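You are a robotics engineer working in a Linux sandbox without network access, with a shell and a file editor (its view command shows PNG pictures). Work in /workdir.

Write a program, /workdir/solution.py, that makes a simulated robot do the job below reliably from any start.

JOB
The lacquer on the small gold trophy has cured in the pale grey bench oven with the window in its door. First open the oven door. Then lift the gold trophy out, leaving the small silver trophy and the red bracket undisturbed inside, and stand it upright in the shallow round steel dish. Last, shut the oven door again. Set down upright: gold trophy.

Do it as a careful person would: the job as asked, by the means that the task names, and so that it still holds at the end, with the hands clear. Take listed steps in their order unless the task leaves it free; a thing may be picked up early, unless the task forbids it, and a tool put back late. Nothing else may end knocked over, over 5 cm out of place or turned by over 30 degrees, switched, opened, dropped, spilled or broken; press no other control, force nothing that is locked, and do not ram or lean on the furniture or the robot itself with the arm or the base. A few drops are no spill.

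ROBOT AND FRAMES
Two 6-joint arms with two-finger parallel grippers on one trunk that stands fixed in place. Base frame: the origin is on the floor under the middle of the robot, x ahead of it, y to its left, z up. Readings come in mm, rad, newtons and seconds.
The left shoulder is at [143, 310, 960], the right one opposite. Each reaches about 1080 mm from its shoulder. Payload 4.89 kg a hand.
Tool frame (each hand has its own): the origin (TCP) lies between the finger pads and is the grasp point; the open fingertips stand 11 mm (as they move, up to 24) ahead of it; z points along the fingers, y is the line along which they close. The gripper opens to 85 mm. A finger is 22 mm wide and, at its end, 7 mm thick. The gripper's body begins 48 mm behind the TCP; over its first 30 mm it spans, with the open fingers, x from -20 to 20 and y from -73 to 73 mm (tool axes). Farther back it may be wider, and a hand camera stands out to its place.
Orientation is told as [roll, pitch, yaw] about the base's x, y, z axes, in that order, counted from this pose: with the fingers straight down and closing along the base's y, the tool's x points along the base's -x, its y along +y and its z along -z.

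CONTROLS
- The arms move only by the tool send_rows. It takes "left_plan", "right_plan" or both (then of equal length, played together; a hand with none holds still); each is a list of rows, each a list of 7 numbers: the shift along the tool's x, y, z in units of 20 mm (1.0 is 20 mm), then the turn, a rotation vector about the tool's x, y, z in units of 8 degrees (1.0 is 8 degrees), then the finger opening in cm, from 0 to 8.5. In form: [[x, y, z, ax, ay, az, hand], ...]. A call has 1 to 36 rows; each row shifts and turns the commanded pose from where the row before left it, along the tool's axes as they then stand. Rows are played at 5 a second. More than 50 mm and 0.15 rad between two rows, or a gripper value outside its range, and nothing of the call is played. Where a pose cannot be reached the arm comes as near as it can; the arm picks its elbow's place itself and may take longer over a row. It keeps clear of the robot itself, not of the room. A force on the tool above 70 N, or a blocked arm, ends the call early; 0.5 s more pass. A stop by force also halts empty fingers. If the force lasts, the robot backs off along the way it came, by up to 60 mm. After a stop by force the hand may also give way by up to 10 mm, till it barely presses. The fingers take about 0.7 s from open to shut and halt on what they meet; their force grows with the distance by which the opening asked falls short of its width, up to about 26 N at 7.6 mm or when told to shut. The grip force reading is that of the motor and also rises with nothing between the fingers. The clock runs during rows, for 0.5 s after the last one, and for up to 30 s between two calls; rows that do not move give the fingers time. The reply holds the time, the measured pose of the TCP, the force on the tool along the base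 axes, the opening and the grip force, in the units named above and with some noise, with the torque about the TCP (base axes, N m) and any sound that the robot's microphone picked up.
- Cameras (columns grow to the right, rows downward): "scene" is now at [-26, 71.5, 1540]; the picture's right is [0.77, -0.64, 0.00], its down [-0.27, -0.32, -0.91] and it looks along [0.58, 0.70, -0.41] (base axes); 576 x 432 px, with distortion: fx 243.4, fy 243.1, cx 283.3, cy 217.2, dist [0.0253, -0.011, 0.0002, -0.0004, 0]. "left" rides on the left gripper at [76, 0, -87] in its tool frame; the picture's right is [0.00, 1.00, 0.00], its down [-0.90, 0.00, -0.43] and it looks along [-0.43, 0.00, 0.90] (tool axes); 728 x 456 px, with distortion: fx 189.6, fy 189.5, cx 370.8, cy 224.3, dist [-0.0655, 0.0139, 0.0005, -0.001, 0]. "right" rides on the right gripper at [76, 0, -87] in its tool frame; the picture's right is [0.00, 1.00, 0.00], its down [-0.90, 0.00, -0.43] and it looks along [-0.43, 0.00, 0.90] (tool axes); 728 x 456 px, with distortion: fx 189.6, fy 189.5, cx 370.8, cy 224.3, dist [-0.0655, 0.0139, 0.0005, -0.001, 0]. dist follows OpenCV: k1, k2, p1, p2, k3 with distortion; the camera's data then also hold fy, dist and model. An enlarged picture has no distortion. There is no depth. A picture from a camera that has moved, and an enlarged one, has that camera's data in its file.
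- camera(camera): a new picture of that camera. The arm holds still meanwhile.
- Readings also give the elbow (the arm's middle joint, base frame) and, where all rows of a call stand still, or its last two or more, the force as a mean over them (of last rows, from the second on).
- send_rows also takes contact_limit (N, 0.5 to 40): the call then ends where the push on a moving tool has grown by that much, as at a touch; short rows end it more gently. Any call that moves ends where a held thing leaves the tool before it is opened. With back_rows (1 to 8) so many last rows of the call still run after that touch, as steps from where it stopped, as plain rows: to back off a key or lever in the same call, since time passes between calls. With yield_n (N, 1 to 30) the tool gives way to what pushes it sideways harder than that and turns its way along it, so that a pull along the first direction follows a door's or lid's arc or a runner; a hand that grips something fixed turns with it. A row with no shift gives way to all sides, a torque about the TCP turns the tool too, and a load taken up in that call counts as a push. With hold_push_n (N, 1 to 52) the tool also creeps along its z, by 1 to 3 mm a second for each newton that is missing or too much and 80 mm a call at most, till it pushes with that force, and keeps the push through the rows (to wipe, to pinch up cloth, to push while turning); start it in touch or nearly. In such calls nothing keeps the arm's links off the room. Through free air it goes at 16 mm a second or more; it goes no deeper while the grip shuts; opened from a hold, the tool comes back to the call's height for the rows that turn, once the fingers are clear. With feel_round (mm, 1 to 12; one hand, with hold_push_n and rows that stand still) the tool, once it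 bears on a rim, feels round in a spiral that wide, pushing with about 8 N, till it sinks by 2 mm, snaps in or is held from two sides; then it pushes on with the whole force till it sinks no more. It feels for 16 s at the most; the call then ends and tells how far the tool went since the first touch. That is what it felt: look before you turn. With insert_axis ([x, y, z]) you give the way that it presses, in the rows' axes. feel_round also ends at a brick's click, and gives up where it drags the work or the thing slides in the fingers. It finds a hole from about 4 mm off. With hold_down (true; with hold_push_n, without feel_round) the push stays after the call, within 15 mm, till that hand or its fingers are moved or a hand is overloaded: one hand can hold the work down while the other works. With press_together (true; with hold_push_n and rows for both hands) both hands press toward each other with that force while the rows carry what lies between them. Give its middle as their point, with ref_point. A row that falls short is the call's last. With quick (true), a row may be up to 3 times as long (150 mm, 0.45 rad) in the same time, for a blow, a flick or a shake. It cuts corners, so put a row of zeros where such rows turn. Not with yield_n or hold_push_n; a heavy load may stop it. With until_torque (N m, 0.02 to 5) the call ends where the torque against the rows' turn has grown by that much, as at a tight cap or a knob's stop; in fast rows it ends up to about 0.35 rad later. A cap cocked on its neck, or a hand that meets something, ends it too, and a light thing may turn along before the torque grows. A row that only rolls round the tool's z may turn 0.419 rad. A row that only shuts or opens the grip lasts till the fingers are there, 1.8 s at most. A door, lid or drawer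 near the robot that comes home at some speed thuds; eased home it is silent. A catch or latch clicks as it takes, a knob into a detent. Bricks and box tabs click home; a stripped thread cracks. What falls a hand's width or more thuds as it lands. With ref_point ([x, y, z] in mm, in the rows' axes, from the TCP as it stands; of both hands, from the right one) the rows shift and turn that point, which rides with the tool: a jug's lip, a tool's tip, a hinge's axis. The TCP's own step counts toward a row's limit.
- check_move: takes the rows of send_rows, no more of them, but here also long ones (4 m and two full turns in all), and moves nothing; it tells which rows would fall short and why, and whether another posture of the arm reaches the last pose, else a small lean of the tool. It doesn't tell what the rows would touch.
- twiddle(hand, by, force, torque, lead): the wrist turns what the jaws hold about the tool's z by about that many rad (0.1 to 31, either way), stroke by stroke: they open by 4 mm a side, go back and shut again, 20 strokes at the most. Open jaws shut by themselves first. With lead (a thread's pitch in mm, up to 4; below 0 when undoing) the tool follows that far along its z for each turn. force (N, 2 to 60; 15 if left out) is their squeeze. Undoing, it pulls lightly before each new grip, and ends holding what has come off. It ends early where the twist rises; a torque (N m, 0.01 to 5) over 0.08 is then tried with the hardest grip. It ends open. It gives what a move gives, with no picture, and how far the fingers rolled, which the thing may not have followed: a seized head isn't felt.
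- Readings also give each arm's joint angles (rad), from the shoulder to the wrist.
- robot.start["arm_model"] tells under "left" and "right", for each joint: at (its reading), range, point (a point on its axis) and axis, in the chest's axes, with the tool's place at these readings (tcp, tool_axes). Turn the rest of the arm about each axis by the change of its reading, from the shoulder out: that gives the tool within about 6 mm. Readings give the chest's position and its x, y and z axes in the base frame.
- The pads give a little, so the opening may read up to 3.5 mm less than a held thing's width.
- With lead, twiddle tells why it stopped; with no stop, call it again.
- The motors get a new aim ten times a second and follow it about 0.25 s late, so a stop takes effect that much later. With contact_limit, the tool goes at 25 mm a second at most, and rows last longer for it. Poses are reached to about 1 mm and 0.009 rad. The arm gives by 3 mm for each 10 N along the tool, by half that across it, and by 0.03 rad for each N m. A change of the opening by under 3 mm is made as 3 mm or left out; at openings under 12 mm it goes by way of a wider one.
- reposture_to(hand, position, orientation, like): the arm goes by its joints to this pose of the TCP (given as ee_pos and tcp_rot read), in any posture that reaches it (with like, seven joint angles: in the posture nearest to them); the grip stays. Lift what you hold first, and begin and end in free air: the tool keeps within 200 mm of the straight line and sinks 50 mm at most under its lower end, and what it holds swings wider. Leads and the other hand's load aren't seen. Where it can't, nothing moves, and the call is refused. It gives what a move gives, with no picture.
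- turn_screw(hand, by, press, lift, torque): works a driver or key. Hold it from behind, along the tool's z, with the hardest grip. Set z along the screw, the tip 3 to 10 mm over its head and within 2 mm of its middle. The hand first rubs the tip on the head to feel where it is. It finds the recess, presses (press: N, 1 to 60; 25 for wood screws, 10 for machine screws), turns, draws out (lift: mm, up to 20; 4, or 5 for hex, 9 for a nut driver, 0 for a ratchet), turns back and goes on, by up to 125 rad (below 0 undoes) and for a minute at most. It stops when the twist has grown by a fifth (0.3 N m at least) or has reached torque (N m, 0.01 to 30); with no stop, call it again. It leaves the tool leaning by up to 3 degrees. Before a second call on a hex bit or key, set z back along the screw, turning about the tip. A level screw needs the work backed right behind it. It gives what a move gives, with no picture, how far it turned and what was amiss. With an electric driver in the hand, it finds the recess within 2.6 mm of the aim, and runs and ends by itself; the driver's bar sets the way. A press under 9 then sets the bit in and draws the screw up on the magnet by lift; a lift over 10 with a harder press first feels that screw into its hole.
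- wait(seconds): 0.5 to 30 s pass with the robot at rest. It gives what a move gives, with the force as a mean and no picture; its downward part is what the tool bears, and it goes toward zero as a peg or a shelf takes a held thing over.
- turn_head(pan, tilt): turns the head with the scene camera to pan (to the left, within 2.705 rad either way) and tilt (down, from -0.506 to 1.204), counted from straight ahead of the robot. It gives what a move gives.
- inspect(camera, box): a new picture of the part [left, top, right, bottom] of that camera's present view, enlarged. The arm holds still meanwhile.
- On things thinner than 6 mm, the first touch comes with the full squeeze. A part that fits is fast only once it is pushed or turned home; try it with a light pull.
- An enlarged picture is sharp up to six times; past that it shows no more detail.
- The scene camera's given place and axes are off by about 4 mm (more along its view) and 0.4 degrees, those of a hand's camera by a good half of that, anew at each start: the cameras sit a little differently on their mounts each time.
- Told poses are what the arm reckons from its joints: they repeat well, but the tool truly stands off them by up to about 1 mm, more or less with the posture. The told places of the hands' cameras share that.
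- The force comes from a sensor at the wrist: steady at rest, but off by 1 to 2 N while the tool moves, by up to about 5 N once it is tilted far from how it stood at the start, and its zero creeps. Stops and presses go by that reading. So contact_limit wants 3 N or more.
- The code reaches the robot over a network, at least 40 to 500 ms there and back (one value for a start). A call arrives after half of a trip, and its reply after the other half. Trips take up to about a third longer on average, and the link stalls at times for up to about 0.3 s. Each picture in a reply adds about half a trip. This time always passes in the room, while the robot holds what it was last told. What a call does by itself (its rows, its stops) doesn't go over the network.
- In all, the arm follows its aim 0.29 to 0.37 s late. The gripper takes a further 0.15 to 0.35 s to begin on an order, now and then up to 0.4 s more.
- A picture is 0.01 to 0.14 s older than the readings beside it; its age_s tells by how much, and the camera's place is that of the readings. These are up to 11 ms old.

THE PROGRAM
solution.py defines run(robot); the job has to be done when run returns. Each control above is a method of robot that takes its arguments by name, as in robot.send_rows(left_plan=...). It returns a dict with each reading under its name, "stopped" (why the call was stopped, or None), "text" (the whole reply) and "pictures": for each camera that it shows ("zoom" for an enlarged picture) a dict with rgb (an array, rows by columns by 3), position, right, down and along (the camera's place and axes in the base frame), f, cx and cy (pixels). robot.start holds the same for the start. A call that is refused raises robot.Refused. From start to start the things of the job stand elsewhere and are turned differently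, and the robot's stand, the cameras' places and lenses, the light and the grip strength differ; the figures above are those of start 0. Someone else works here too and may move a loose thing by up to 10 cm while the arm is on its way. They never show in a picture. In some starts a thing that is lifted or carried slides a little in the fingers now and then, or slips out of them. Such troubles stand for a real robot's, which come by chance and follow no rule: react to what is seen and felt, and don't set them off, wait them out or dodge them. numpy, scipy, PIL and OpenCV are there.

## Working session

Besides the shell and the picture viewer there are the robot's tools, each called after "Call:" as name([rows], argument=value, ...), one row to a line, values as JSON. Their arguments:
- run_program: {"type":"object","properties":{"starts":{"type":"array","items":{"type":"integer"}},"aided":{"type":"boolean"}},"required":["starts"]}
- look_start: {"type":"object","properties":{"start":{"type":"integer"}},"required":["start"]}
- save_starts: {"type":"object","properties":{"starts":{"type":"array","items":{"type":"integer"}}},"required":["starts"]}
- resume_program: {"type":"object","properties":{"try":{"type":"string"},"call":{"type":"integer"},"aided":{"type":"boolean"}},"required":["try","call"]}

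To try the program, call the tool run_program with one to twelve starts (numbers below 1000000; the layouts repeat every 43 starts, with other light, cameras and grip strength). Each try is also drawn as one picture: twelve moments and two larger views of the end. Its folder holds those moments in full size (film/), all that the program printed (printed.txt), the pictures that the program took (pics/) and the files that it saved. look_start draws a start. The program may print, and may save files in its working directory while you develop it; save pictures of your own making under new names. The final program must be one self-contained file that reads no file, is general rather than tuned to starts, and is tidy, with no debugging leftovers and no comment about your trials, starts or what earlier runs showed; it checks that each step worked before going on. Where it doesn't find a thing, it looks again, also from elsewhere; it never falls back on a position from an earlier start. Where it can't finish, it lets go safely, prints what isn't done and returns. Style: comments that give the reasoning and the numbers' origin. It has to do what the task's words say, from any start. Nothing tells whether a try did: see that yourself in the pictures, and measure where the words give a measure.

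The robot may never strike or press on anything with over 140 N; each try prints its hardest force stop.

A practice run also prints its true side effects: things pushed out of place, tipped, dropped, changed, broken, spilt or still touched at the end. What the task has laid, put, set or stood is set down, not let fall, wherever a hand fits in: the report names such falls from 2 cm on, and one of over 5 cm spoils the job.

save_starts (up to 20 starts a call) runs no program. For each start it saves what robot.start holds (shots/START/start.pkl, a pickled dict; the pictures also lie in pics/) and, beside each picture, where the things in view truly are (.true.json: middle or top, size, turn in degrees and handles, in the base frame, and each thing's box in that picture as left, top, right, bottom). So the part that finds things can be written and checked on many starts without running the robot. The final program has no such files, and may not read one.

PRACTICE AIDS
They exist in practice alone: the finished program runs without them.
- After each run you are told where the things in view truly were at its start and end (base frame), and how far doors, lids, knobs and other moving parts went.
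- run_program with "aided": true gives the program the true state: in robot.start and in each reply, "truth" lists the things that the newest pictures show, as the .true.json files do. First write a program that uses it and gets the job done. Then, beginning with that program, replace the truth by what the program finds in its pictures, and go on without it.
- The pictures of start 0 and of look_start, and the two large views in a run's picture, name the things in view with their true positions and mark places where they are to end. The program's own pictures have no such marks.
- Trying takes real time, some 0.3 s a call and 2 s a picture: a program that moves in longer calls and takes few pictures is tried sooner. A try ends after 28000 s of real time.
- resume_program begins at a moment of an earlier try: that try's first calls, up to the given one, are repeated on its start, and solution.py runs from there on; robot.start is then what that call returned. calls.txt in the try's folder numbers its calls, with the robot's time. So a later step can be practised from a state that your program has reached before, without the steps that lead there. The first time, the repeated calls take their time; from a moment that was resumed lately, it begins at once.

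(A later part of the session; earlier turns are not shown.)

```bash
cd /workdir; cat dev/src/5_body.py
```

```text
# ---------------------------------------------------------------------------
# Driving the arms
# ---------------------------------------------------------------------------

class Arm:
    """One arm.  Rows are steps from the pose last commanded, so that is kept here."""

    def __init__(self, body, hand):
        self.body, self.hand = body, hand
        self.posture = Posture(hand, False, False)  # as it stands at the start, fingers down
        self.opening = 85.0
        self.taken = self.hold = None  # the grasp as it closed, and as it is now while the hand has the trophy
        self.position, self.axes = self.measured()
        self.heading = (0.0, np.pi / 2)  # about the yaw and pitch last commanded
        self.adrift = True  # the commanded pose is known only as well as the arm reached it

    def reading(self, name):
        return self.body.reply[f"{self.hand}_{name}"]

    def measured(self):
        return np.array(self.reading("ee_pos"), float), axes_from_orientation(self.reading("tcp_rot"))

    def joints(self):
        return np.delete(self.reading("joint angles"), 2)  # the third of the seven never moves

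    def width(self):
        return float(np.clip(self.reading("gripper_width"), 0, 85))

    def pose(self):
        return poses_of(self.posture, self.position[None], self.axes[None], self.heading)[0]

    def follow(self, path, contact_limit=None):
        """Go through these poses, a row each where that is allowed.  False if the arm was stopped."""
        options = {"contact_limit": contact_limit} if contact_limit else {}
        steps, position, axes = [], self.position, self.axes
        for goal, goal_axes in zip(path, tool_axes(self.posture, path)):
            turn = Rotation.from_matrix(axes.T @ goal_axes).as_rotvec()
            parts = 1 + int(max(np.linalg.norm(goal[:3] - position) / 45, np.linalg.norm(turn) / 0.14))
            shift = (goal[:3] - position) / parts
            for _ in range(parts):
                row = [*(shift @ axes / 20), *(np.degrees(turn) / parts / 8), self.opening / 10]
                position, axes = position + shift, axes @ Rotation.from_rotvec(turn / parts).as_matrix()
                steps.append((row, position, axes, goal[3:5]))
        for first in range(0, len(steps), 36):
            rows, positions, axes, headings = zip(*steps[first:first + 36])
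            reply = self.body.call("send_rows", **{f"{self.hand}_plan": list(rows)}, **options)
            if reply["stopped"] or "out of reach" in reply["text"]:
                self.position, self.axes = self.measured()  # the robot goes on from where it stopped
                self.heading = headings[np.abs(axes - self.axes).sum((1, 2)).argmin()]
                self.adrift = True
                return False
            self.position, self.axes, self.heading = positions[-1], axes[-1], headings[-1]
        return True

    def grip(self, opening):
        """Drive the fingers to an opening; returns the width at which they stand."""
        self.opening = float(opening)
        self.follow(np.tile(self.pose(), (3, 1)))
        return self.width()

    def lifting_force(self):
        """The upward force on the tool at rest.  Its zero wanders, so only changes count."""
        self.body.call("wait", seconds=0.5)
        return self.reading("force")[2]

    def reposture(self, joints):
        position, axes, _ = forward(self.hand, joints)
        self.body.call("reposture_to", hand=self.hand, position=position.tolist(),
                       orientation=orientation_from_axes(axes).tolist(), like=np.insert(joints, 2, 0).tolist())
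        self.position, self.axes, self.heading, self.adrift = position, axes, (0.0, 0.0), False
        if np.abs(self.joints() - joints).max() > 0.2:
            raise Trouble(f"the {self.hand} arm did not take the posture asked")

    def change_posture(self, posture):
        """From its home pose in one posture to that in another.

        The arm stands upright, swings round by the outside, away from the head,
        flips its wrist up there, and leans over again.
        """
        def upright(posture):
            front = Posture(self.hand, False, posture.over != posture.back)  # the same sense of the wrist
            return np.r_[home_joints(posture)[0], 0.0, 0.5, home_joints(front)[3:]]

        stages = [home_joints(self.posture), upright(self.posture), upright(posture), home_joints(posture)]
        for start, goal, steps in zip(stages, stages[1:], (2, 5, 2)):  # an odd number skips the straight wrist
            for joints in np.linspace(start, goal, steps + 1)[1:]:
                self.reposture(joints)
        self.posture = posture


class Body:
    """The robot with its newest readings."""

    def __init__(self, robot):
        self.robot, self.reply = robot, robot.start
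        self.arms = {hand: Arm(self, hand) for hand in SIDE}
        self.cameras = {name: Camera(picture) for name, picture in robot.start["pictures"].items()}
        self.camera_turns = {hand: arm.axes.T @ self.cameras[hand].axes for hand, arm in self.arms.items()}
        self.clicks = 0  # heard so far

    def call(self, control, **arguments):
        try:
            reply = getattr(self.robot, control)(**arguments)
        except self.robot.Refused as refusal:
            raise Trouble(f"{control} was refused: {refusal}") from refusal
        self.reply = {**self.reply, **reply}  # a picture's reply has no readings
        self.clicks += "click" in reply["text"]
        return reply

    def turn_head(self, pan, tilt):
        self.call("turn_head", pan=float(np.clip(pan, -2.7, 2.7)), tilt=float(np.clip(tilt, -0.5, 1.2)))
        self.cameras["scene"] = Camera(self.call("camera", camera="scene")["pictures"]["scene"])

    def box_round(self, name, points):
        """The part of a camera's picture that shows these points; the head turns to them if need be."""
        if name in self.arms:
            position, axes = self.arms[name].measured()
            self.cameras[name].position = position + axes @ CAMERA_PLACE
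            self.cameras[name].axes = axes @ self.camera_turns[name]
        elif not self.cameras[name].shows(points):
            x, y, z = points.mean(0) - self.cameras[name].position
            self.turn_head(np.arctan2(y, x), np.arctan2(-z, np.hypot(x, y)))
        return self.cameras[name].box_round(points)


class Worker:
    """The robot in its room: it moves along planned paths and takes pictures."""

    def __init__(self, robot):
        self.body = Body(robot)
        self.arms = self.body.arms
        self.room = Room(np.zeros(3), 0.0)  # the base frame, until the oven is found
        self.mounts = {name: np.zeros(6) for name in MOUNT_ERRORS}

    # -- moving --------------------------------------------------------------

    def now(self):
        """The room with the arms as they stand."""
        return replace(self.room, parked={hand: arm.joints() for hand, arm in self.arms.items()})

    def at_home(self):
        """The room as it will be when each arm in turn finds the other parked."""
        parked = {hand: home_joints(arm.posture._replace(back=False)) for hand, arm in self.arms.items()}
        return replace(self.room, parked=parked)

    def gaps(self, arm):
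        room = self.now()
        if arm.hold:
            return carry_gaps(room, arm.hold)
        if room.clearance(arm.posture, arm.pose()[None], arm.width())[0] < -4:
            room.gold = None  # a guess of its place that lies within the hand must not hold the hand fast
        return partial(room.gaps, arm.posture, opening=arm.width())

    def follow(self, arm, path, contact_limit=None):
        """As Arm.follow, and it notices if the trophy has slipped out."""
        arrived = arm.follow(path, contact_limit)
        if arm.hold and (arm.width() if arrived else arm.grip(0)) < LEAST_GRIP:
            # Until it is seen again, keep clear of it as if it stood right below.
            x, y, _ = self.room.to_oven(arm.position)
            self.room.gold, arm.hold = Trophy(np.array([x, y, SHELF if x > 50 and y > -330 else 0])), None
            raise Trouble("the gold trophy slipped out of the fingers")
        return arrived

    def drive(self, arm, path):
        """Follow a path; where there is little room, stop at the first touch.  False if stopped."""
        narrow = np.convolve(self.gaps(arm)(path).min(1) < 7, np.ones(5))[3:-2] > 0
        return all(self.follow(arm, poses, 9 if careful else None) for poses, careful in stretches(path, narrow))

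    def go(self, arm, goal, hint=None, until=0):
        """Move toward a pose, till the TCP is within until of it.  Returns the rest of the way, a hint for later."""
        for _ in range(3):
            if lengths(goal - arm.pose()) < 1:
                return None
            path = find_path(self.gaps(arm), arm.pose(), goal, hint)
            if path is None:
                raise Trouble(f"there is no free way for the {arm.hand} arm")
            stop = max(np.flatnonzero(np.linalg.norm(path[:, :3] - goal[:3], axis=1) >= until), default=0)
            if stop == 0 or self.drive(arm, path[:stop + 1]):
                return path[stop:]
            hint = None
        raise Trouble(f"the {arm.hand} arm was stopped again and again")

    def park(self, arm):
        """Bring an arm home, leaning forward, where it is out of the other's way."""
        self.go(arm, home_pose(arm.posture))
        if arm.posture.back:
            arm.change_posture(Posture(arm.hand, False, False))
        if arm.adrift:
            arm.reposture(home_joints(arm.posture))

    def park_both(self):
        for arm in sorted(self.arms.values(), key=lambda arm: arm.position[2]):  # the one at work first
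            self.park(arm)

    def take(self, posture):
        """The arm for this posture, ready in it, with the other arm parked."""
        self.park(self.arms[OTHER[posture.hand]])
        arm = self.arms[posture.hand]
        if arm.posture != posture:
            self.go(arm, home_pose(arm.posture))
            arm.change_posture(posture)
        return arm

    def raise_arms(self):
        """From the start pose straight up and in, then tip the hands toward the bench."""
        for arm in self.arms.values():
            home = home_pose(arm.posture)
            start = np.r_[arm.position, 0, np.pi / 2, 0]
            above = np.r_[home[:3] + (-50, 0, 10), start[3:]]
            if not arm.follow(np.r_[straight(start, above, 30)[1:], straight(above, home, 30)[1:]]):
                raise Trouble(f"the {arm.hand} arm could not be raised")
            arm.reposture(home_joints(arm.posture))

    # -- looking -------------------------------------------------------------

    def enlarge(self, camera, box):
        picture = self.body.call("inspect", camera=camera, box=box)["pictures"]["zoom"]
        return View(camera, picture, self.mounts[camera], self.room)

    def behind_arms(self, view):
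        screens = np.vstack([robot_balls(hand, arm.joints(), arm.width()) for hand, arm in self.arms.items()])
        margin = 10 if view.name == "scene" else 3  # a hand's camera knows well where its own fingers are
        return view.behind(np.c_[self.room.to_oven(screens[:, :3]), screens[:, 3] + margin])

    def look(self, camera, points):
        """An enlarged view of these points of the oven's frame, which knows what the arms and the oven hide."""
        view = self.behind_arms(self.enlarge(camera, self.body.box_round(camera, self.room.to_base(points))))
        view.mind_oven()
        return view

    def move_eye(self, hands, eye, target, roll):
        """Bring the camera of the first of these hands that has room for it near eye.  Returns that hand, or None."""
        for hand in hands:
            posture = self.arms[hand].posture._replace(back=False)
            pose = lookout(self.at_home(), posture, np.array(eye), np.array(target), roll, self.arms[hand].width())
            if pose is not None:
                self.go(self.take(posture), pose)
                return hand
        return None

    def look_round(self, points, offsets):
        """Views of these points from the head, and by a hand from each of these offsets from their middle."""
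        self.park_both()
        views, middle = [self.look("scene", points)], points.mean(0)
        hands = sorted(SIDE, key=lambda hand: np.linalg.norm(self.room.to_base(middle) - arm_base(hand)))
        for offset in offsets:
            hand = self.move_eye(hands, middle + offset, middle, 0.0)
            if hand:
                views.append(self.look(hand, points))
        return views
```

Call:
run_program(starts=[33,34,35,36,37,38,39,40,41,42])

```text
start 33: the program ran to its end; ended at 411 s after 139 calls; force stops 0; side effects: none; picture: runs/039_start33/film.png
truly, at the start (base frame, mm): curing oven door middle [815.0, -21.0, 1074.0], turned to 0.0 degrees (shut 0.0, open 110.0); trophy middle [1001.0, -141.0, 1048.0], turned -21.0 degrees; steel parts dish middle [716.0, -575.0, 913.0], turned 47.0 degrees; trophy middle [913.0, 23.0, 1048.0], turned 118.0 degrees; powdered bracket middle [1011.0, 96.0, 1018.0], turned 7.0 degrees; curing oven heat dial middle [818.0, -275.0, 1100.0], turned to 0.0 degrees (shut 0.0, open 90.0); curing oven stop button middle [821.0, -300.0, 960.0], slid to -0.0 (shut 0.0, open 5.0); curing oven start button middle [821.0, -250.0, 960.0], slid to -0.0 (shut 0.0, open 5.0)
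truly, at the end (base frame, mm): curing oven door middle [815.0, -21.0, 1074.0], turned to 0.0 degrees (shut 0.0, open 110.0); trophy middle [714.0, -575.0, 956.0], turned 0.0 degrees; steel parts dish middle [716.0, -575.0, 913.0], turned 47.0 degrees; trophy middle [913.0, 23.0, 1048.0], turned 118.0 degrees; powdered bracket middle [1011.0, 96.0, 1018.0], turned 7.0 degrees
truly, parts that move: curing oven door turns from 0 (shut) to 110 (open) degrees: 0 at the start, 0 to 108.9 on the way, 0 at the end; curing oven heat dial turns from 0 (shut) to 90 (open) degrees: 0 at the start, 0 to 0 on the way, 0 at the end; curing oven stop button slides from 0 (shut) to 5 (open) mm: -0 at the start, -0 to -0 on the way, -0 at the end; curing oven start button slides from 0 (shut) to 5 (open) mm: -0 at the start, -0 to -0 on the way, -0 at the end; curing oven fan turns from 0 (shut) to 360 (open) degrees: 0 at the start, 0 to 0 on the way, 0 at the end; dome nuts drawer slides from 0 (shut) to 115 (open) mm: 0 at the start, 0 to 0 on the way, 0 at the end; wing nuts drawer slides from 0 (shut) to 115 (open) mm: 0 at the start, 0 to 0 on the way, 0 at the end; spoke nuts drawer slides from 0 (shut) to 115 (open) mm: 0 at the start, 0 to 0 on the way, 0 at the end
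Done: the gold trophy stands in the dish and the oven is shut.

start 34: the program ran to its end; ended at 207 s after 72 calls; force stops 0; side effects: parts dish tipped; parts dish was pushed out of place; picture: runs/039_start34/film.png
truly, at the start (base frame, mm): curing oven door middle [865.0, -21.0, 1074.0], turned to 0.0 degrees (shut 0.0, open 110.0); trophy middle [963.0, -7.0, 1048.0], turned -116.0 degrees; steel parts dish middle [771.0, -147.0, 913.0], turned 29.0 degrees; trophy middle [1032.0, -109.0, 1048.0], turned -7.0 degrees; powdered bracket middle [1056.0, 4.0, 1018.0], turned 122.0 degrees
truly, at the end (base frame, mm): curing oven door middle [865.0, -21.0, 1074.0], turned to -0.0 degrees (shut 0.0, open 110.0); trophy middle [963.0, -7.0, 1048.0], turned -116.0 degrees; steel parts dish middle [577.0, -114.0, 13.0], turned 127.0 degrees; trophy middle [1032.0, -109.0, 1048.0], turned -7.0 degrees; powdered bracket middle [1056.0, 4.0, 1018.0], turned 122.0 degrees
truly, parts that move: curing oven door turns from 0 (shut) to 110 (open) degrees: 0 at the start, 0 to 108.6 on the way, -0 at the end; curing oven heat dial turns from 0 (shut) to 90 (open) degrees: 0 at the start, 0 to 0 on the way, 0 at the end; curing oven start button slides from 0 (shut) to 5 (open) mm: -0 at the start, -0 to -0 on the way, -0 at the end; curing oven stop button slides from 0 (shut) to 5 (open) mm: -0 at the start, -0 to -0 on the way, -0 at the end; curing oven fan turns from 0 (shut) to 360 (open) degrees: 0 at the start, 0 to 0 on the way, 0 at the end; paint shaker start button slides from 0 (shut) to 5 (open) mm: -0 at the start, -0 to -0 on the way, -0 at the end; shaker clamp turns from 0 (shut) to 100 (open) degrees: -0 at the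 start, -0 to -0 on the way, -0 at the end; shaker clamp arm turns from 0 (shut) to 100 (open) degrees: -0 at the start, -0 to -0 on the way, -0 at the end
NOT DONE: standing the gold trophy in the dish, because the steel dish was not found.

start 35: the program ran to its end; ended at 433 s after 148 calls; force stops 0; side effects: trophy tipped; trophy on the floor; trophy was dropped, not set down; trophy was let fall 94 cm into its place; picture: runs/039_start35/film.png
truly, at the start (base frame, mm): curing oven door middle [815.0, 79.0, 1074.0], turned to 0.0 degrees (shut 0.0, open 110.0); trophy middle [888.0, 118.0, 1048.0], turned 79.0 degrees; steel parts dish middle [776.0, -511.0, 913.0], turned -72.0 degrees; trophy middle [1032.0, 10.0, 1048.0], turned -115.0 degrees; powdered bracket middle [940.0, -23.0, 1018.0], turned 162.0 degrees; curing oven heat dial middle [818.0, -175.0, 1100.0], turned to 0.0 degrees (shut 0.0, open 90.0); curing oven stop button middle [821.0, -200.0, 960.0], slid to -0.0 (shut 0.0, open 5.0); curing oven start button middle [821.0, -150.0, 960.0], slid to -0.0 (shut 0.0, open 5.0)
truly, at the end (base frame, mm): curing oven door middle [815.0, 79.0, 1074.0], turned to 0.0 degrees (shut 0.0, open 110.0); trophy middle [562.0, -326.0, 19.0], turned 151.0 degrees; steel parts dish middle [776.0, -511.0, 913.0], turned -72.0 degrees; trophy middle [1032.0, 10.0, 1048.0], turned -115.0 degrees; powdered bracket middle [940.0, -23.0, 1018.0], turned 162.0 degrees
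truly, parts that move: curing oven door turns from 0 (shut) to 110 (open) degrees: 0 at the start, 0 to 109.1 on the way, 0 at the end; curing oven heat dial turns from 0 (shut) to 90 (open) degrees: 0 at the start, 0 to 0 on the way, 0 at the end; curing oven stop button slides from 0 (shut) to 5 (open) mm: -0 at the start, -0 to -0 on the way, -0 at the end; curing oven start button slides from 0 (shut) to 5 (open) mm: -0 at the start, -0 to -0 on the way, -0 at the end; curing oven fan turns from 0 (shut) to 360 (open) degrees: 0 at the start, 0 to 0 on the way, 0 at the end; paint shaker start button slides from 0 (shut) to 5 (open) mm: -0 at the start, -0 to -0 on the way, -0 at the end; paint shaker stop button slides from 0 (shut) to 5 (open) mm: -0 at the start, -0 to -0 on the way, -0 at the end; shaker clamp turns from 0 (shut) to 100 (open) degrees: -0 at the start, -0 to -0 on the way, -0 at the end
Looking again: the gold trophy slipped out of the fingers.
Looking again: the gold trophy slipped out of the fingers.
NOT DONE: standing the gold trophy in the dish, because the gold trophy is neither in the oven nor on the bench.

start 36: the program ran to its end; ended at 194 s after 46 calls; force stops 0; side effects: none; picture: runs/039_start36/film.png
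truly, at the start (base frame, mm): curing oven door middle [815.0, 29.0, 1074.0], turned to 0.0 degrees (shut 0.0, open 110.0); steel parts dish middle [691.0, -495.0, 913.0], turned -115.0 degrees; trophy middle [954.0, -80.0, 1048.0], turned 140.0 degrees; powdered bracket middle [956.0, 94.0, 1018.0], turned 12.0 degrees; curing oven heat dial middle [818.0, -225.0, 1100.0], turned to 0.0 degrees (shut 0.0, open 90.0)
truly, at the end (base frame, mm): curing oven door middle [815.0, 29.0, 1074.0], turned to 0.0 degrees (shut 0.0, open 110.0); trophy middle [1050.0, -93.0, 1048.0], turned -67.0 degrees; steel parts dish middle [691.0, -495.0, 913.0], turned -115.0 degrees; trophy middle [954.0, -80.0, 1048.0], turned 140.0 degrees; powdered bracket middle [956.0, 94.0, 1018.0], turned 12.0 degrees
truly, parts that move: curing oven door turns from 0 (shut) to 110 (open) degrees: 0 at the start, 0 to 109 on the way, 0 at the end; curing oven heat dial turns from 0 (shut) to 90 (open) degrees: 0 at the start, 0 to 0 on the way, 0 at the end; curing oven start button slides from 0 (shut) to 5 (open) mm: -0 at the start, -0 to -0 on the way, -0 at the end; curing oven stop button slides from 0 (shut) to 5 (open) mm: -0 at the start, -0 to -0 on the way, -0 at the end; curing oven fan turns from 0 (shut) to 360 (open) degrees: 0 at the start, 0 to 0 on the way, 0 at the end
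NOT DONE: standing the gold trophy in the dish, because no hand can reach the gold trophy without disturbing something.

start 37: the program ran to its end; ended at 243 s after 75 calls; force stops 0; side effects: none; picture: runs/039_start37/film.png
truly, at the start (base frame, mm): curing oven door middle [765.0, -20.0, 1074.0], turned to 0.0 degrees (shut 0.0, open 110.0); trophy middle [841.0, 6.0, 1048.0], turned -6.0 degrees; steel parts dish middle [703.0, -366.0, 913.0], turned 136.0 degrees; trophy middle [842.0, 92.0, 1048.0], turned 39.0 degrees; powdered bracket middle [923.0, -36.0, 1018.0], turned 102.0 degrees; curing oven heat dial middle [768.0, -275.0, 1100.0], turned to 0.0 degrees (shut 0.0, open 90.0); curing oven stop button middle [771.0, -300.0, 960.0], slid to -0.0 (shut 0.0, open 5.0); curing oven start button middle [771.0, -250.0, 960.0], slid to -0.0 (shut 0.0, open 5.0)
truly, at the end (base frame, mm): curing oven door middle [765.0, -20.0, 1074.0], turned to 0.0 degrees (shut 0.0, open 110.0); trophy middle [700.0, -366.0, 956.0], turned -43.0 degrees; steel parts dish middle [703.0, -366.0, 913.0], turned 136.0 degrees; trophy middle [842.0, 92.0, 1048.0], turned 39.0 degrees; powdered bracket middle [923.0, -36.0, 1018.0], turned 102.0 degrees; curing oven heat dial middle [768.0, -275.0, 1100.0], turned to 0.0 degrees (shut 0.0, open 90.0)
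truly, parts that move: curing oven door turns from 0 (shut) to 110 (open) degrees: 0 at the start, 0 to 108.6 on the way, 0 at the end; curing oven heat dial turns from 0 (shut) to 90 (open) degrees: 0 at the start, 0 to 0 on the way, 0 at the end; curing oven stop button slides from 0 (shut) to 5 (open) mm: -0 at the start, -0 to -0 on the way, -0 at the end; curing oven start button slides from 0 (shut) to 5 (open) mm: -0 at the start, -0 to -0 on the way, -0 at the end; curing oven fan turns from 0 (shut) to 360 (open) degrees: 0 at the start, 0 to 0 on the way, 0 at the end; paint shaker start button slides from 0 (shut) to 5 (open) mm: -0 at the start, -0 to -0 on the way, -0 at the end; paint shaker stop button slides from 0 (shut) to 5 (open) mm: -0 at the start, -0 to -0 on the way, -0 at the end; shaker cradle slides from -15 (shut) to 15 (open) mm: -0 at the start, -0 to -0 on the way, -0 at the end
Done: the gold trophy stands in the dish and the oven is shut.

start 38: the program ran to its end; ended at 418 s after 130 calls; force stops 0; side effects: none; picture: runs/039_start38/film.png
truly, at the start (base frame, mm): curing oven door middle [765.0, 29.0, 1074.0], turned to 0.0 degrees (shut 0.0, open 110.0); trophy middle [979.0, -38.0, 1048.0], turned -139.0 degrees; steel parts dish middle [687.0, -496.0, 913.0], turned -101.0 degrees; trophy middle [829.0, -95.0, 1048.0], turned 21.0 degrees; powdered bracket middle [965.0, 116.0, 1018.0], turned -9.0 degrees; curing oven heat dial middle [768.0, -225.0, 1100.0], turned to 0.0 degrees (shut 0.0, open 90.0)
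truly, at the end (base frame, mm): curing oven door middle [765.0, 29.0, 1074.0], turned to -0.0 degrees (shut 0.0, open 110.0); trophy middle [684.0, -495.0, 956.0], turned -130.0 degrees; steel parts dish middle [687.0, -496.0, 913.0], turned -101.0 degrees; trophy middle [829.0, -95.0, 1048.0], turned 21.0 degrees; powdered bracket middle [965.0, 116.0, 1018.0], turned -9.0 degrees; curing oven heat dial middle [768.0, -225.0, 1100.0], turned to 0.0 degrees (shut 0.0, open 90.0)
truly, parts that move: curing oven door turns from 0 (shut) to 110 (open) degrees: 0 at the start, 0 to 108.8 on the way, -0 at the end; curing oven heat dial turns from 0 (shut) to 90 (open) degrees: 0 at the start, 0 to 0 on the way, 0 at the end; curing oven start button slides from 0 (shut) to 5 (open) mm: -0 at the start, -0 to -0 on the way, -0 at the end; curing oven stop button slides from 0 (shut) to 5 (open) mm: -0 at the start, -0 to -0 on the way, -0 at the end; curing oven fan turns from 0 (shut) to 360 (open) degrees: 0 at the start, 0 to 0 on the way, 0 at the end; wing nuts drawer slides from 0 (shut) to 115 (open) mm: -0 at the start, -0 to -0 on the way, -0 at the end; dome nuts drawer slides from 0 (shut) to 115 (open) mm: 0 at the start, 0 to 0 on the way, 0 at the end; axle nuts drawer slides from 0 (shut) to 115 (open) mm: 0 at the start, 0 to 0 on the way, 0 at the end
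Done: the gold trophy stands in the dish and the oven is shut.

start 39: the program ran to its end; ended at 215 s after 77 calls; force stops 0; side effects: none; picture: runs/039_start39/film.png
truly, at the start (base frame, mm): curing oven door middle [715.0, 30.0, 1074.0], turned to 0.0 degrees (shut 0.0, open 110.0); trophy middle [823.0, 55.0, 1048.0], turned -28.0 degrees; steel parts dish middle [812.0, -376.0, 913.0], turned -180.0 degrees; trophy middle [927.0, -43.0, 1048.0], turned 11.0 degrees; powdered bracket middle [942.0, 82.0, 1018.0], turned 142.0 degrees; curing oven heat dial middle [718.0, -225.0, 1100.0], turned to 0.0 degrees (shut 0.0, open 90.0)
truly, at the end (base frame, mm): curing oven door middle [715.0, 30.0, 1074.0], turned to -0.0 degrees (shut 0.0, open 110.0); trophy middle [807.0, -377.0, 956.0], turned -22.0 degrees; steel parts dish middle [812.0, -376.0, 913.0], turned -180.0 degrees; trophy middle [927.0, -43.0, 1048.0], turned 11.0 degrees; powdered bracket middle [942.0, 82.0, 1018.0], turned 142.0 degrees; curing oven heat dial middle [718.0, -225.0, 1100.0], turned to 0.0 degrees (shut 0.0, open 90.0)
truly, parts that move: curing oven door turns from 0 (shut) to 110 (open) degrees: 0 at the start, 0 to 109.1 on the way, -0 at the end; curing oven heat dial turns from 0 (shut) to 90 (open) degrees: 0 at the start, 0 to 0 on the way, 0 at the end; curing oven start button slides from 0 (shut) to 5 (open) mm: -0 at the start, -0 to -0 on the way, -0 at the end; curing oven stop button slides from 0 (shut) to 5 (open) mm: -0 at the start, -0 to -0 on the way, -0 at the end; curing oven fan turns from 0 (shut) to 360 (open) degrees: 0 at the start, 0 to 0 on the way, 0 at the end; paint shaker start button slides from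 0 (shut) to 5 (open) mm: -0 at the start, -0 to -0 on the way, -0 at the end; paint shaker stop button slides from 0 (shut) to 5 (open) mm: -0 at the start, -0 to -0 on the way, -0 at the end; shaker clamp arm turns from 0 (shut) to 100 (open) degrees: -0 at the start, -0 to -0 on the way, -0 at the end
Done: the gold trophy stands in the dish and the oven is shut.

start 40: the program ran to its end; ended at 317 s after 88 calls; force stops 0; side effects: none; picture: runs/039_start40/film.png
truly, at the start (base frame, mm): curing oven door middle [865.0, 79.0, 1074.0], turned to 0.0 degrees (shut 0.0, open 110.0); trophy middle [992.0, 143.0, 1048.0], turned 69.0 degrees; steel parts dish middle [768.0, -202.0, 913.0], turned 46.0 degrees; trophy middle [930.0, 72.0, 1048.0], turned -123.0 degrees; powdered bracket middle [922.0, 178.0, 1018.0], turned -87.0 degrees
truly, at the end (base frame, mm): curing oven door middle [865.0, 79.0, 1074.0], turned to -0.0 degrees (shut 0.0, open 110.0); trophy middle [764.0, -204.0, 956.0], turned 43.0 degrees; steel parts dish middle [768.0, -202.0, 913.0], turned 46.0 degrees; trophy middle [930.0, 72.0, 1048.0], turned -123.0 degrees; powdered bracket middle [922.0, 178.0, 1018.0], turned -87.0 degrees
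truly, parts that move: curing oven door turns from 0 (shut) to 110 (open) degrees: 0 at the start, 0 to 109.1 on the way, -0 at the end; curing oven heat dial turns from 0 (shut) to 90 (open) degrees: 0 at the start, 0 to 0 on the way, 0 at the end; curing oven start button slides from 0 (shut) to 5 (open) mm: -0 at the start, -0 to -0 on the way, -0 at the end; curing oven stop button slides from 0 (shut) to 5 (open) mm: -0 at the start, -0 to -0 on the way, -0 at the end; curing oven fan turns from 0 (shut) to 360 (open) degrees: 0 at the start, 0 to 0 on the way, 0 at the end; wing nuts drawer slides from 0 (shut) to 115 (open) mm: -0 at the start, -0 to -0 on the way, -0 at the end; axle nuts drawer slides from 0 (shut) to 115 (open) mm: 0 at the start, 0 to 0 on the way, 0 at the end; paint shaker start button slides from 0 (shut) to 5 (open) mm: -0 at the start, -0 to -0 on the way, -0 at the end
Done: the gold trophy stands in the dish and the oven is shut.

start 41: the program ran to its end; ended at 157 s after 62 calls; force stops 0; side effects: trophy tipped; picture: runs/039_start41/film.png
truly, at the start (base frame, mm): curing oven door middle [765.0, 29.0, 1074.0], turned to 0.0 degrees (shut 0.0, open 110.0); trophy middle [859.0, 23.0, 1048.0], turned -126.0 degrees; steel parts dish middle [854.0, -436.0, 913.0], turned -164.0 degrees; trophy middle [983.0, -74.0, 1048.0], turned 91.0 degrees; powdered bracket middle [847.0, 126.0, 1018.0], turned -80.0 degrees; curing oven heat dial middle [768.0, -225.0, 1100.0], turned to 0.0 degrees (shut 0.0, open 90.0)
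truly, at the end (base frame, mm): curing oven door middle [579.0, 256.0, 1074.0], turned to 108.8 degrees (shut 0.0, open 110.0); trophy middle [748.0, -84.0, 945.0], turned -94.0 degrees; steel parts dish middle [854.0, -436.0, 913.0], turned -164.0 degrees; trophy middle [983.0, -74.0, 1048.0], turned 91.0 degrees; powdered bracket middle [847.0, 126.0, 1018.0], turned -80.0 degrees; curing oven heat dial middle [768.0, -225.0, 1100.0], turned to 0.0 degrees (shut 0.0, open 90.0)
truly, parts that move: curing oven door turns from 0 (shut) to 110 (open) degrees: 0 at the start, 0 to 108.8 on the way, 108.8 at the end; curing oven heat dial turns from 0 (shut) to 90 (open) degrees: 0 at the start, 0 to 0 on the way, 0 at the end; curing oven start button slides from 0 (shut) to 5 (open) mm: -0 at the start, -0 to -0 on the way, -0 at the end; curing oven stop button slides from 0 (shut) to 5 (open) mm: -0 at the start, -0 to -0 on the way, -0 at the end; curing oven fan turns from 0 (shut) to 360 (open) degrees: 0 at the start, 0 to 0 on the way, 0 at the end
Looking again: the gold trophy slipped out of the fingers.
NOT DONE: standing the gold trophy in the dish, because there is no free way for the right arm.
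NOT DONE: shutting the door, because the gold trophy is in the door's way.

start 42: the program ran to its end; ended at 252 s after 88 calls; force stops 0; side effects: none; picture: runs/039_start42/film.png
truly, at the start (base frame, mm): curing oven door middle [765.0, 80.0, 1074.0], turned to 0.0 degrees (shut 0.0, open 110.0); trophy middle [968.0, 102.0, 1048.0], turned 68.0 degrees; steel parts dish middle [645.0, -420.0, 913.0], turned 40.0 degrees; trophy middle [854.0, 119.0, 1048.0], turned 135.0 degrees; powdered bracket middle [984.0, -12.0, 1018.0], turned 77.0 degrees
truly, at the end (base frame, mm): curing oven door middle [765.0, 80.0, 1074.0], turned to -0.0 degrees (shut 0.0, open 110.0); trophy middle [646.0, -422.0, 956.0], turned 9.0 degrees; steel parts dish middle [645.0, -420.0, 913.0], turned 40.0 degrees; trophy middle [854.0, 119.0, 1048.0], turned 135.0 degrees; powdered bracket middle [984.0, -12.0, 1018.0], turned 77.0 degrees; curing oven heat dial middle [768.0, -175.0, 1100.0], turned to 0.0 degrees (shut 0.0, open 90.0)
truly, parts that move: curing oven door turns from 0 (shut) to 110 (open) degrees: 0 at the start, 0 to 109.2 on the way, -0 at the end; curing oven heat dial turns from 0 (shut) to 90 (open) degrees: 0 at the start, 0 to 0 on the way, 0 at the end; curing oven start button slides from 0 (shut) to 5 (open) mm: -0 at the start, -0 to -0 on the way, -0 at the end; curing oven stop button slides from 0 (shut) to 5 (open) mm: -0 at the start, -0 to -0 on the way, -0 at the end; curing oven fan turns from 0 (shut) to 360 (open) degrees: 0 at the start, 0 to 0 on the way, 0 at the end; wing nuts drawer slides from 0 (shut) to 115 (open) mm: 0 at the start, 0 to 0 on the way, 0 at the end; dome nuts drawer slides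 from 0 (shut) to 115 (open) mm: 0 at the start, 0 to 0 on the way, 0 at the end; axle nuts drawer slides from 0 (shut) to 115 (open) mm: 0 at the start, 0 to 0 on the way, 0 at the end
Done: the gold trophy stands in the dish and the oven is shut.
```

View /workdir/runs/039_start34/film.png

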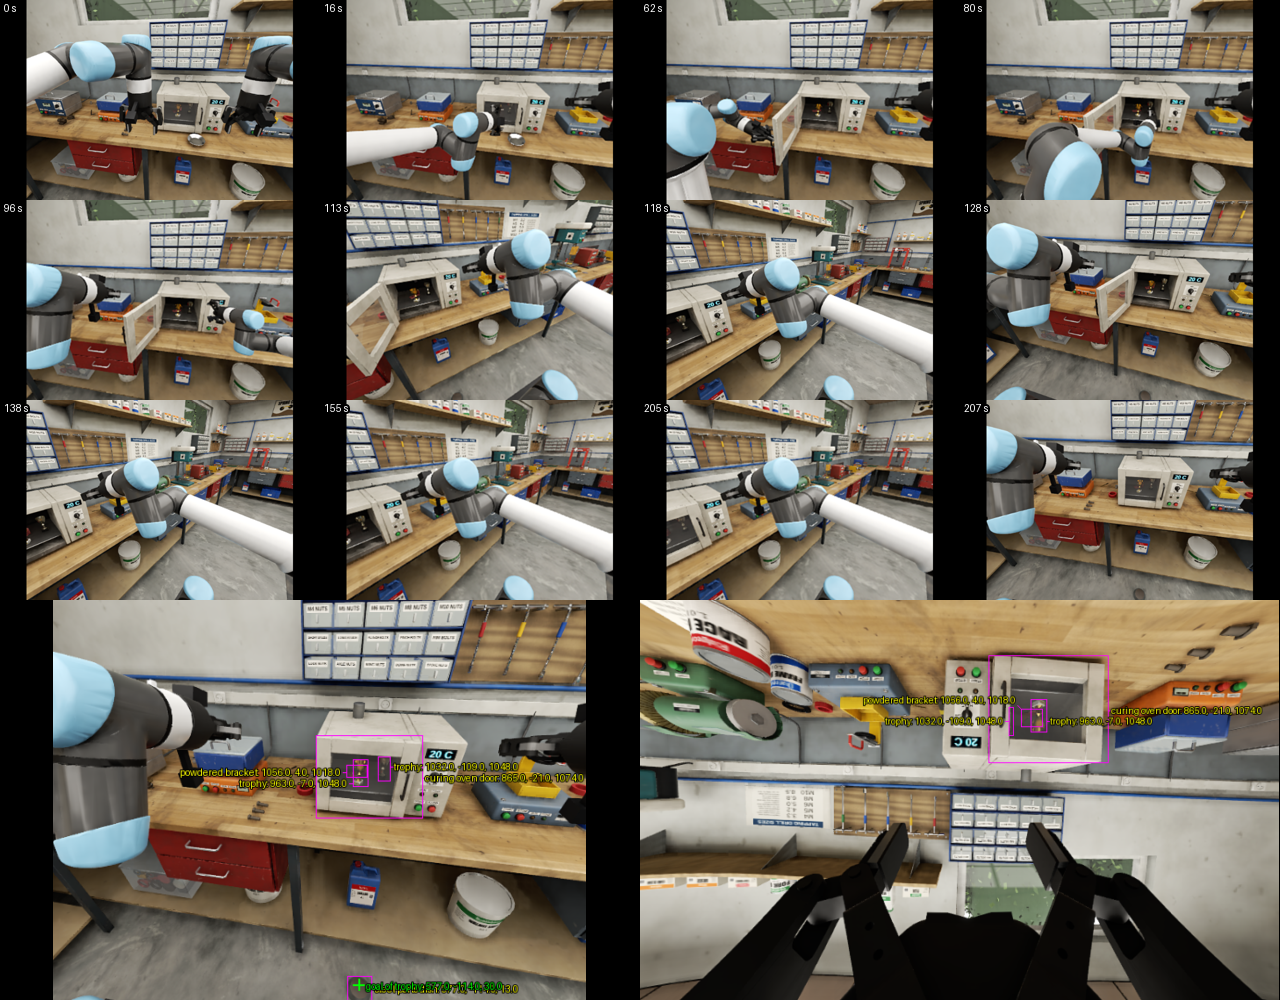

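```bash
cd /workdir; cat runs/039_start34/calls.txt | cut -c1-200 | head -80; ls runs/039_start34 runs/039_start34/pics; cat dev/layouts.json | head -c 1500
```

```text
1 4.0 s send_rows
2 4.9 s reposture_to
3 8.5 s send_rows
4 9.5 s reposture_to
5 9.6 s inspect
6 9.8 s inspect
7 9.9 s inspect
8 10.8 s inspect
9 16.3 s send_rows
10 16.4 s inspect
11 23.5 s send_rows
12 23.6 s inspect
13 27.4 s send_rows
14 34.2 s send_rows
15 36.2 s send_rows
16 38.4 s send_rows
17 61.5 s send_rows
18 64.2 s send_rows
19 66.0 s send_rows
20 74.9 s send_rows
21 75.0 s inspect
22 80.1 s send_rows
23 80.2 s inspect
24 80.4 s inspect
25 87.7 s send_rows
26 87.8 s inspect
27 88.0 s inspect
28 91.9 s send_rows
29 96.0 s send_rows
30 96.1 s inspect
31 96.3 s inspect
32 103.5 s send_rows
33 103.6 s inspect
34 103.8 s inspect
35 108.2 s send_rows
36 108.3 s inspect
37 113.5 s turn_head
38 113.6 s camera
39 113.7 s inspect
40 115.5 s turn_head
41 115.6 s camera
42 115.8 s inspect
43 117.7 s turn_head
44 117.8 s camera
45 118.0 s inspect
46 118.2 s inspect
47 122.3 s send_rows
48 122.4 s inspect
49 126.5 s send_rows
50 128.4 s turn_head
51 128.5 s camera
52 128.7 s inspect
53 132.5 s send_rows
54 132.6 s inspect
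55 136.5 s send_rows
56 138.4 s turn_head
57 138.5 s camera
58 138.7 s inspect
59 145.9 s send_rows
60 146.0 s inspect
61 155.0 s send_rows
62 156.4 s send_rows
63 164.8 s send_rows
64 166.6 s send_rows
65 190.6 s send_rows
66 192.2 s send_rows
67 194.6 s send_rows
68 196.8 s send_rows
69 205.3 s send_rows
70 207.1 s turn_head
71 207.2 s camera
72 207.4 s inspect
runs/039_start34:
calls.txt
film
film.png
pics
printed.txt
solution.py

runs/039_start34/pics:
000_left.json
000_left.png
000_right.json
000_right.png
000_scene.json
000_scene.png
006_zoom.json
006_zoom.png
007_zoom.json
007_zoom.png
008_zoom.json
008_zoom.png
009_zoom.json
009_zoom.png
012_zoom.json
012_zoom.png
015_zoom.json
015_zoom.png
027_zoom.json
027_zoom.png
030_zoom.json
030_zoom.png
031_zoom.json
031_zoom.png
034_zoom.json
034_zoom.png
035_zoom.json
035_zoom.png
039_zoom.json
039_zoom.png
040_zoom.json
040_zoom.png
043_zoom.json
043_zoom.png
044_zoom.json
044_zoom.png
046_zoom.json
046_zoom.png
049_scene.json
049_scene.png
050_zoom.json
050_zoom.png
052_scene.json
052_scene.png
053_zoom.json
053_zoom.png
055_scene.json
055_scene.png
056_zoom.json
056_zoom.png
057_zoom.json
057_zoom.png
059_zoom.json
059_zoom.png
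063_scene.json
063_scene.png
064_zoom.json
064_zoom.png
066_zoom.json
066_zoom.png
070_scene.json
070_scene.png
071_zoom.json
071_zoom.png
074_zoom.json
074_zoom.png
089_scene.json
089_scene.png
090_zoom.json
090_zoom.png
{"0": {"piv": [419.0, 716.0, 900.0], "ang": 45, "gold": [141.0, -168.0, -183.0], "silver": [204.0, -232.0, 109.0], "bracket": [187.0, -74.0, -1.0], "dish": [-71.0, -480.0, -122.0]}, "1": {"piv": [803.0, 210.0, 900.0], "ang": 0, "gold": [81.0, -230.0, -155.0], "silver": [218.0, -280.0, 153.0], "bracket": [196.0, -80.0, -60.0], "dish": [20.0, -605.0, 85.0]}, "2": {"piv": [753.0, 260.0, 900.0], "ang": 0, "gold": [237.0, -63.0, 154.0], "silver": [110.0, -255.0, -154.0], "bracket": [98.0, -85.0, 160.0], "dish": [-72.0, -475.0, -97.0]}, "3": {"piv": [853.0, 260.0, 900.0], "ang": 0, "gold": [74.0, -86.0, 30.0], "silver": [69.0, -165.0, -37.0], "bracket": [169.0, -275.0, -152.0], "dish": [-96.0, -652.0, -16.0]}, "4": {"piv": [803.0, 210.0, 900.0], "ang": 0, "gold": [180.0, -93.0, 29.0], "silver": [64.0, -129.0, 178.0], "bracket": [238.0, -211.0, 126.0], "dish": [-75.0, -495.0, 67.0]}, "5": {"piv": [853.0, 260.0, 900.0], "ang": 0, "gold": [88.0, -93.0, 90.0], "silver": [168.0, -239.0, 65.0], "bracket": [84.0, -225.0, -8.0], "dish": [109.0, -625.0, -44.0]}, "6": {"piv": [853.0, 260.0, 900.0], "ang": 0, "gold": [184.0, -81.0, -88.0], "silver": [176.0, -203.0, -92.0], "bracket": [257.0, -242.0, 55.0], "dish": [0.0, -638.0, -113.0]}, "7": {"piv": [753.0, 160.0, 900.0], "ang": 0, "gold": [66.0, -210.0, 169.0], "silver": [203.0, -97.0, 169.0], "bracket": [112.0, -97.0, -174.0], "dish": [-42.0, -419.0, -123.0]}, "8": {"piv": [753.0, 210.0, 900.0], "ang": 0, "gold": [76.0, -53.0, -167.0], "si
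```

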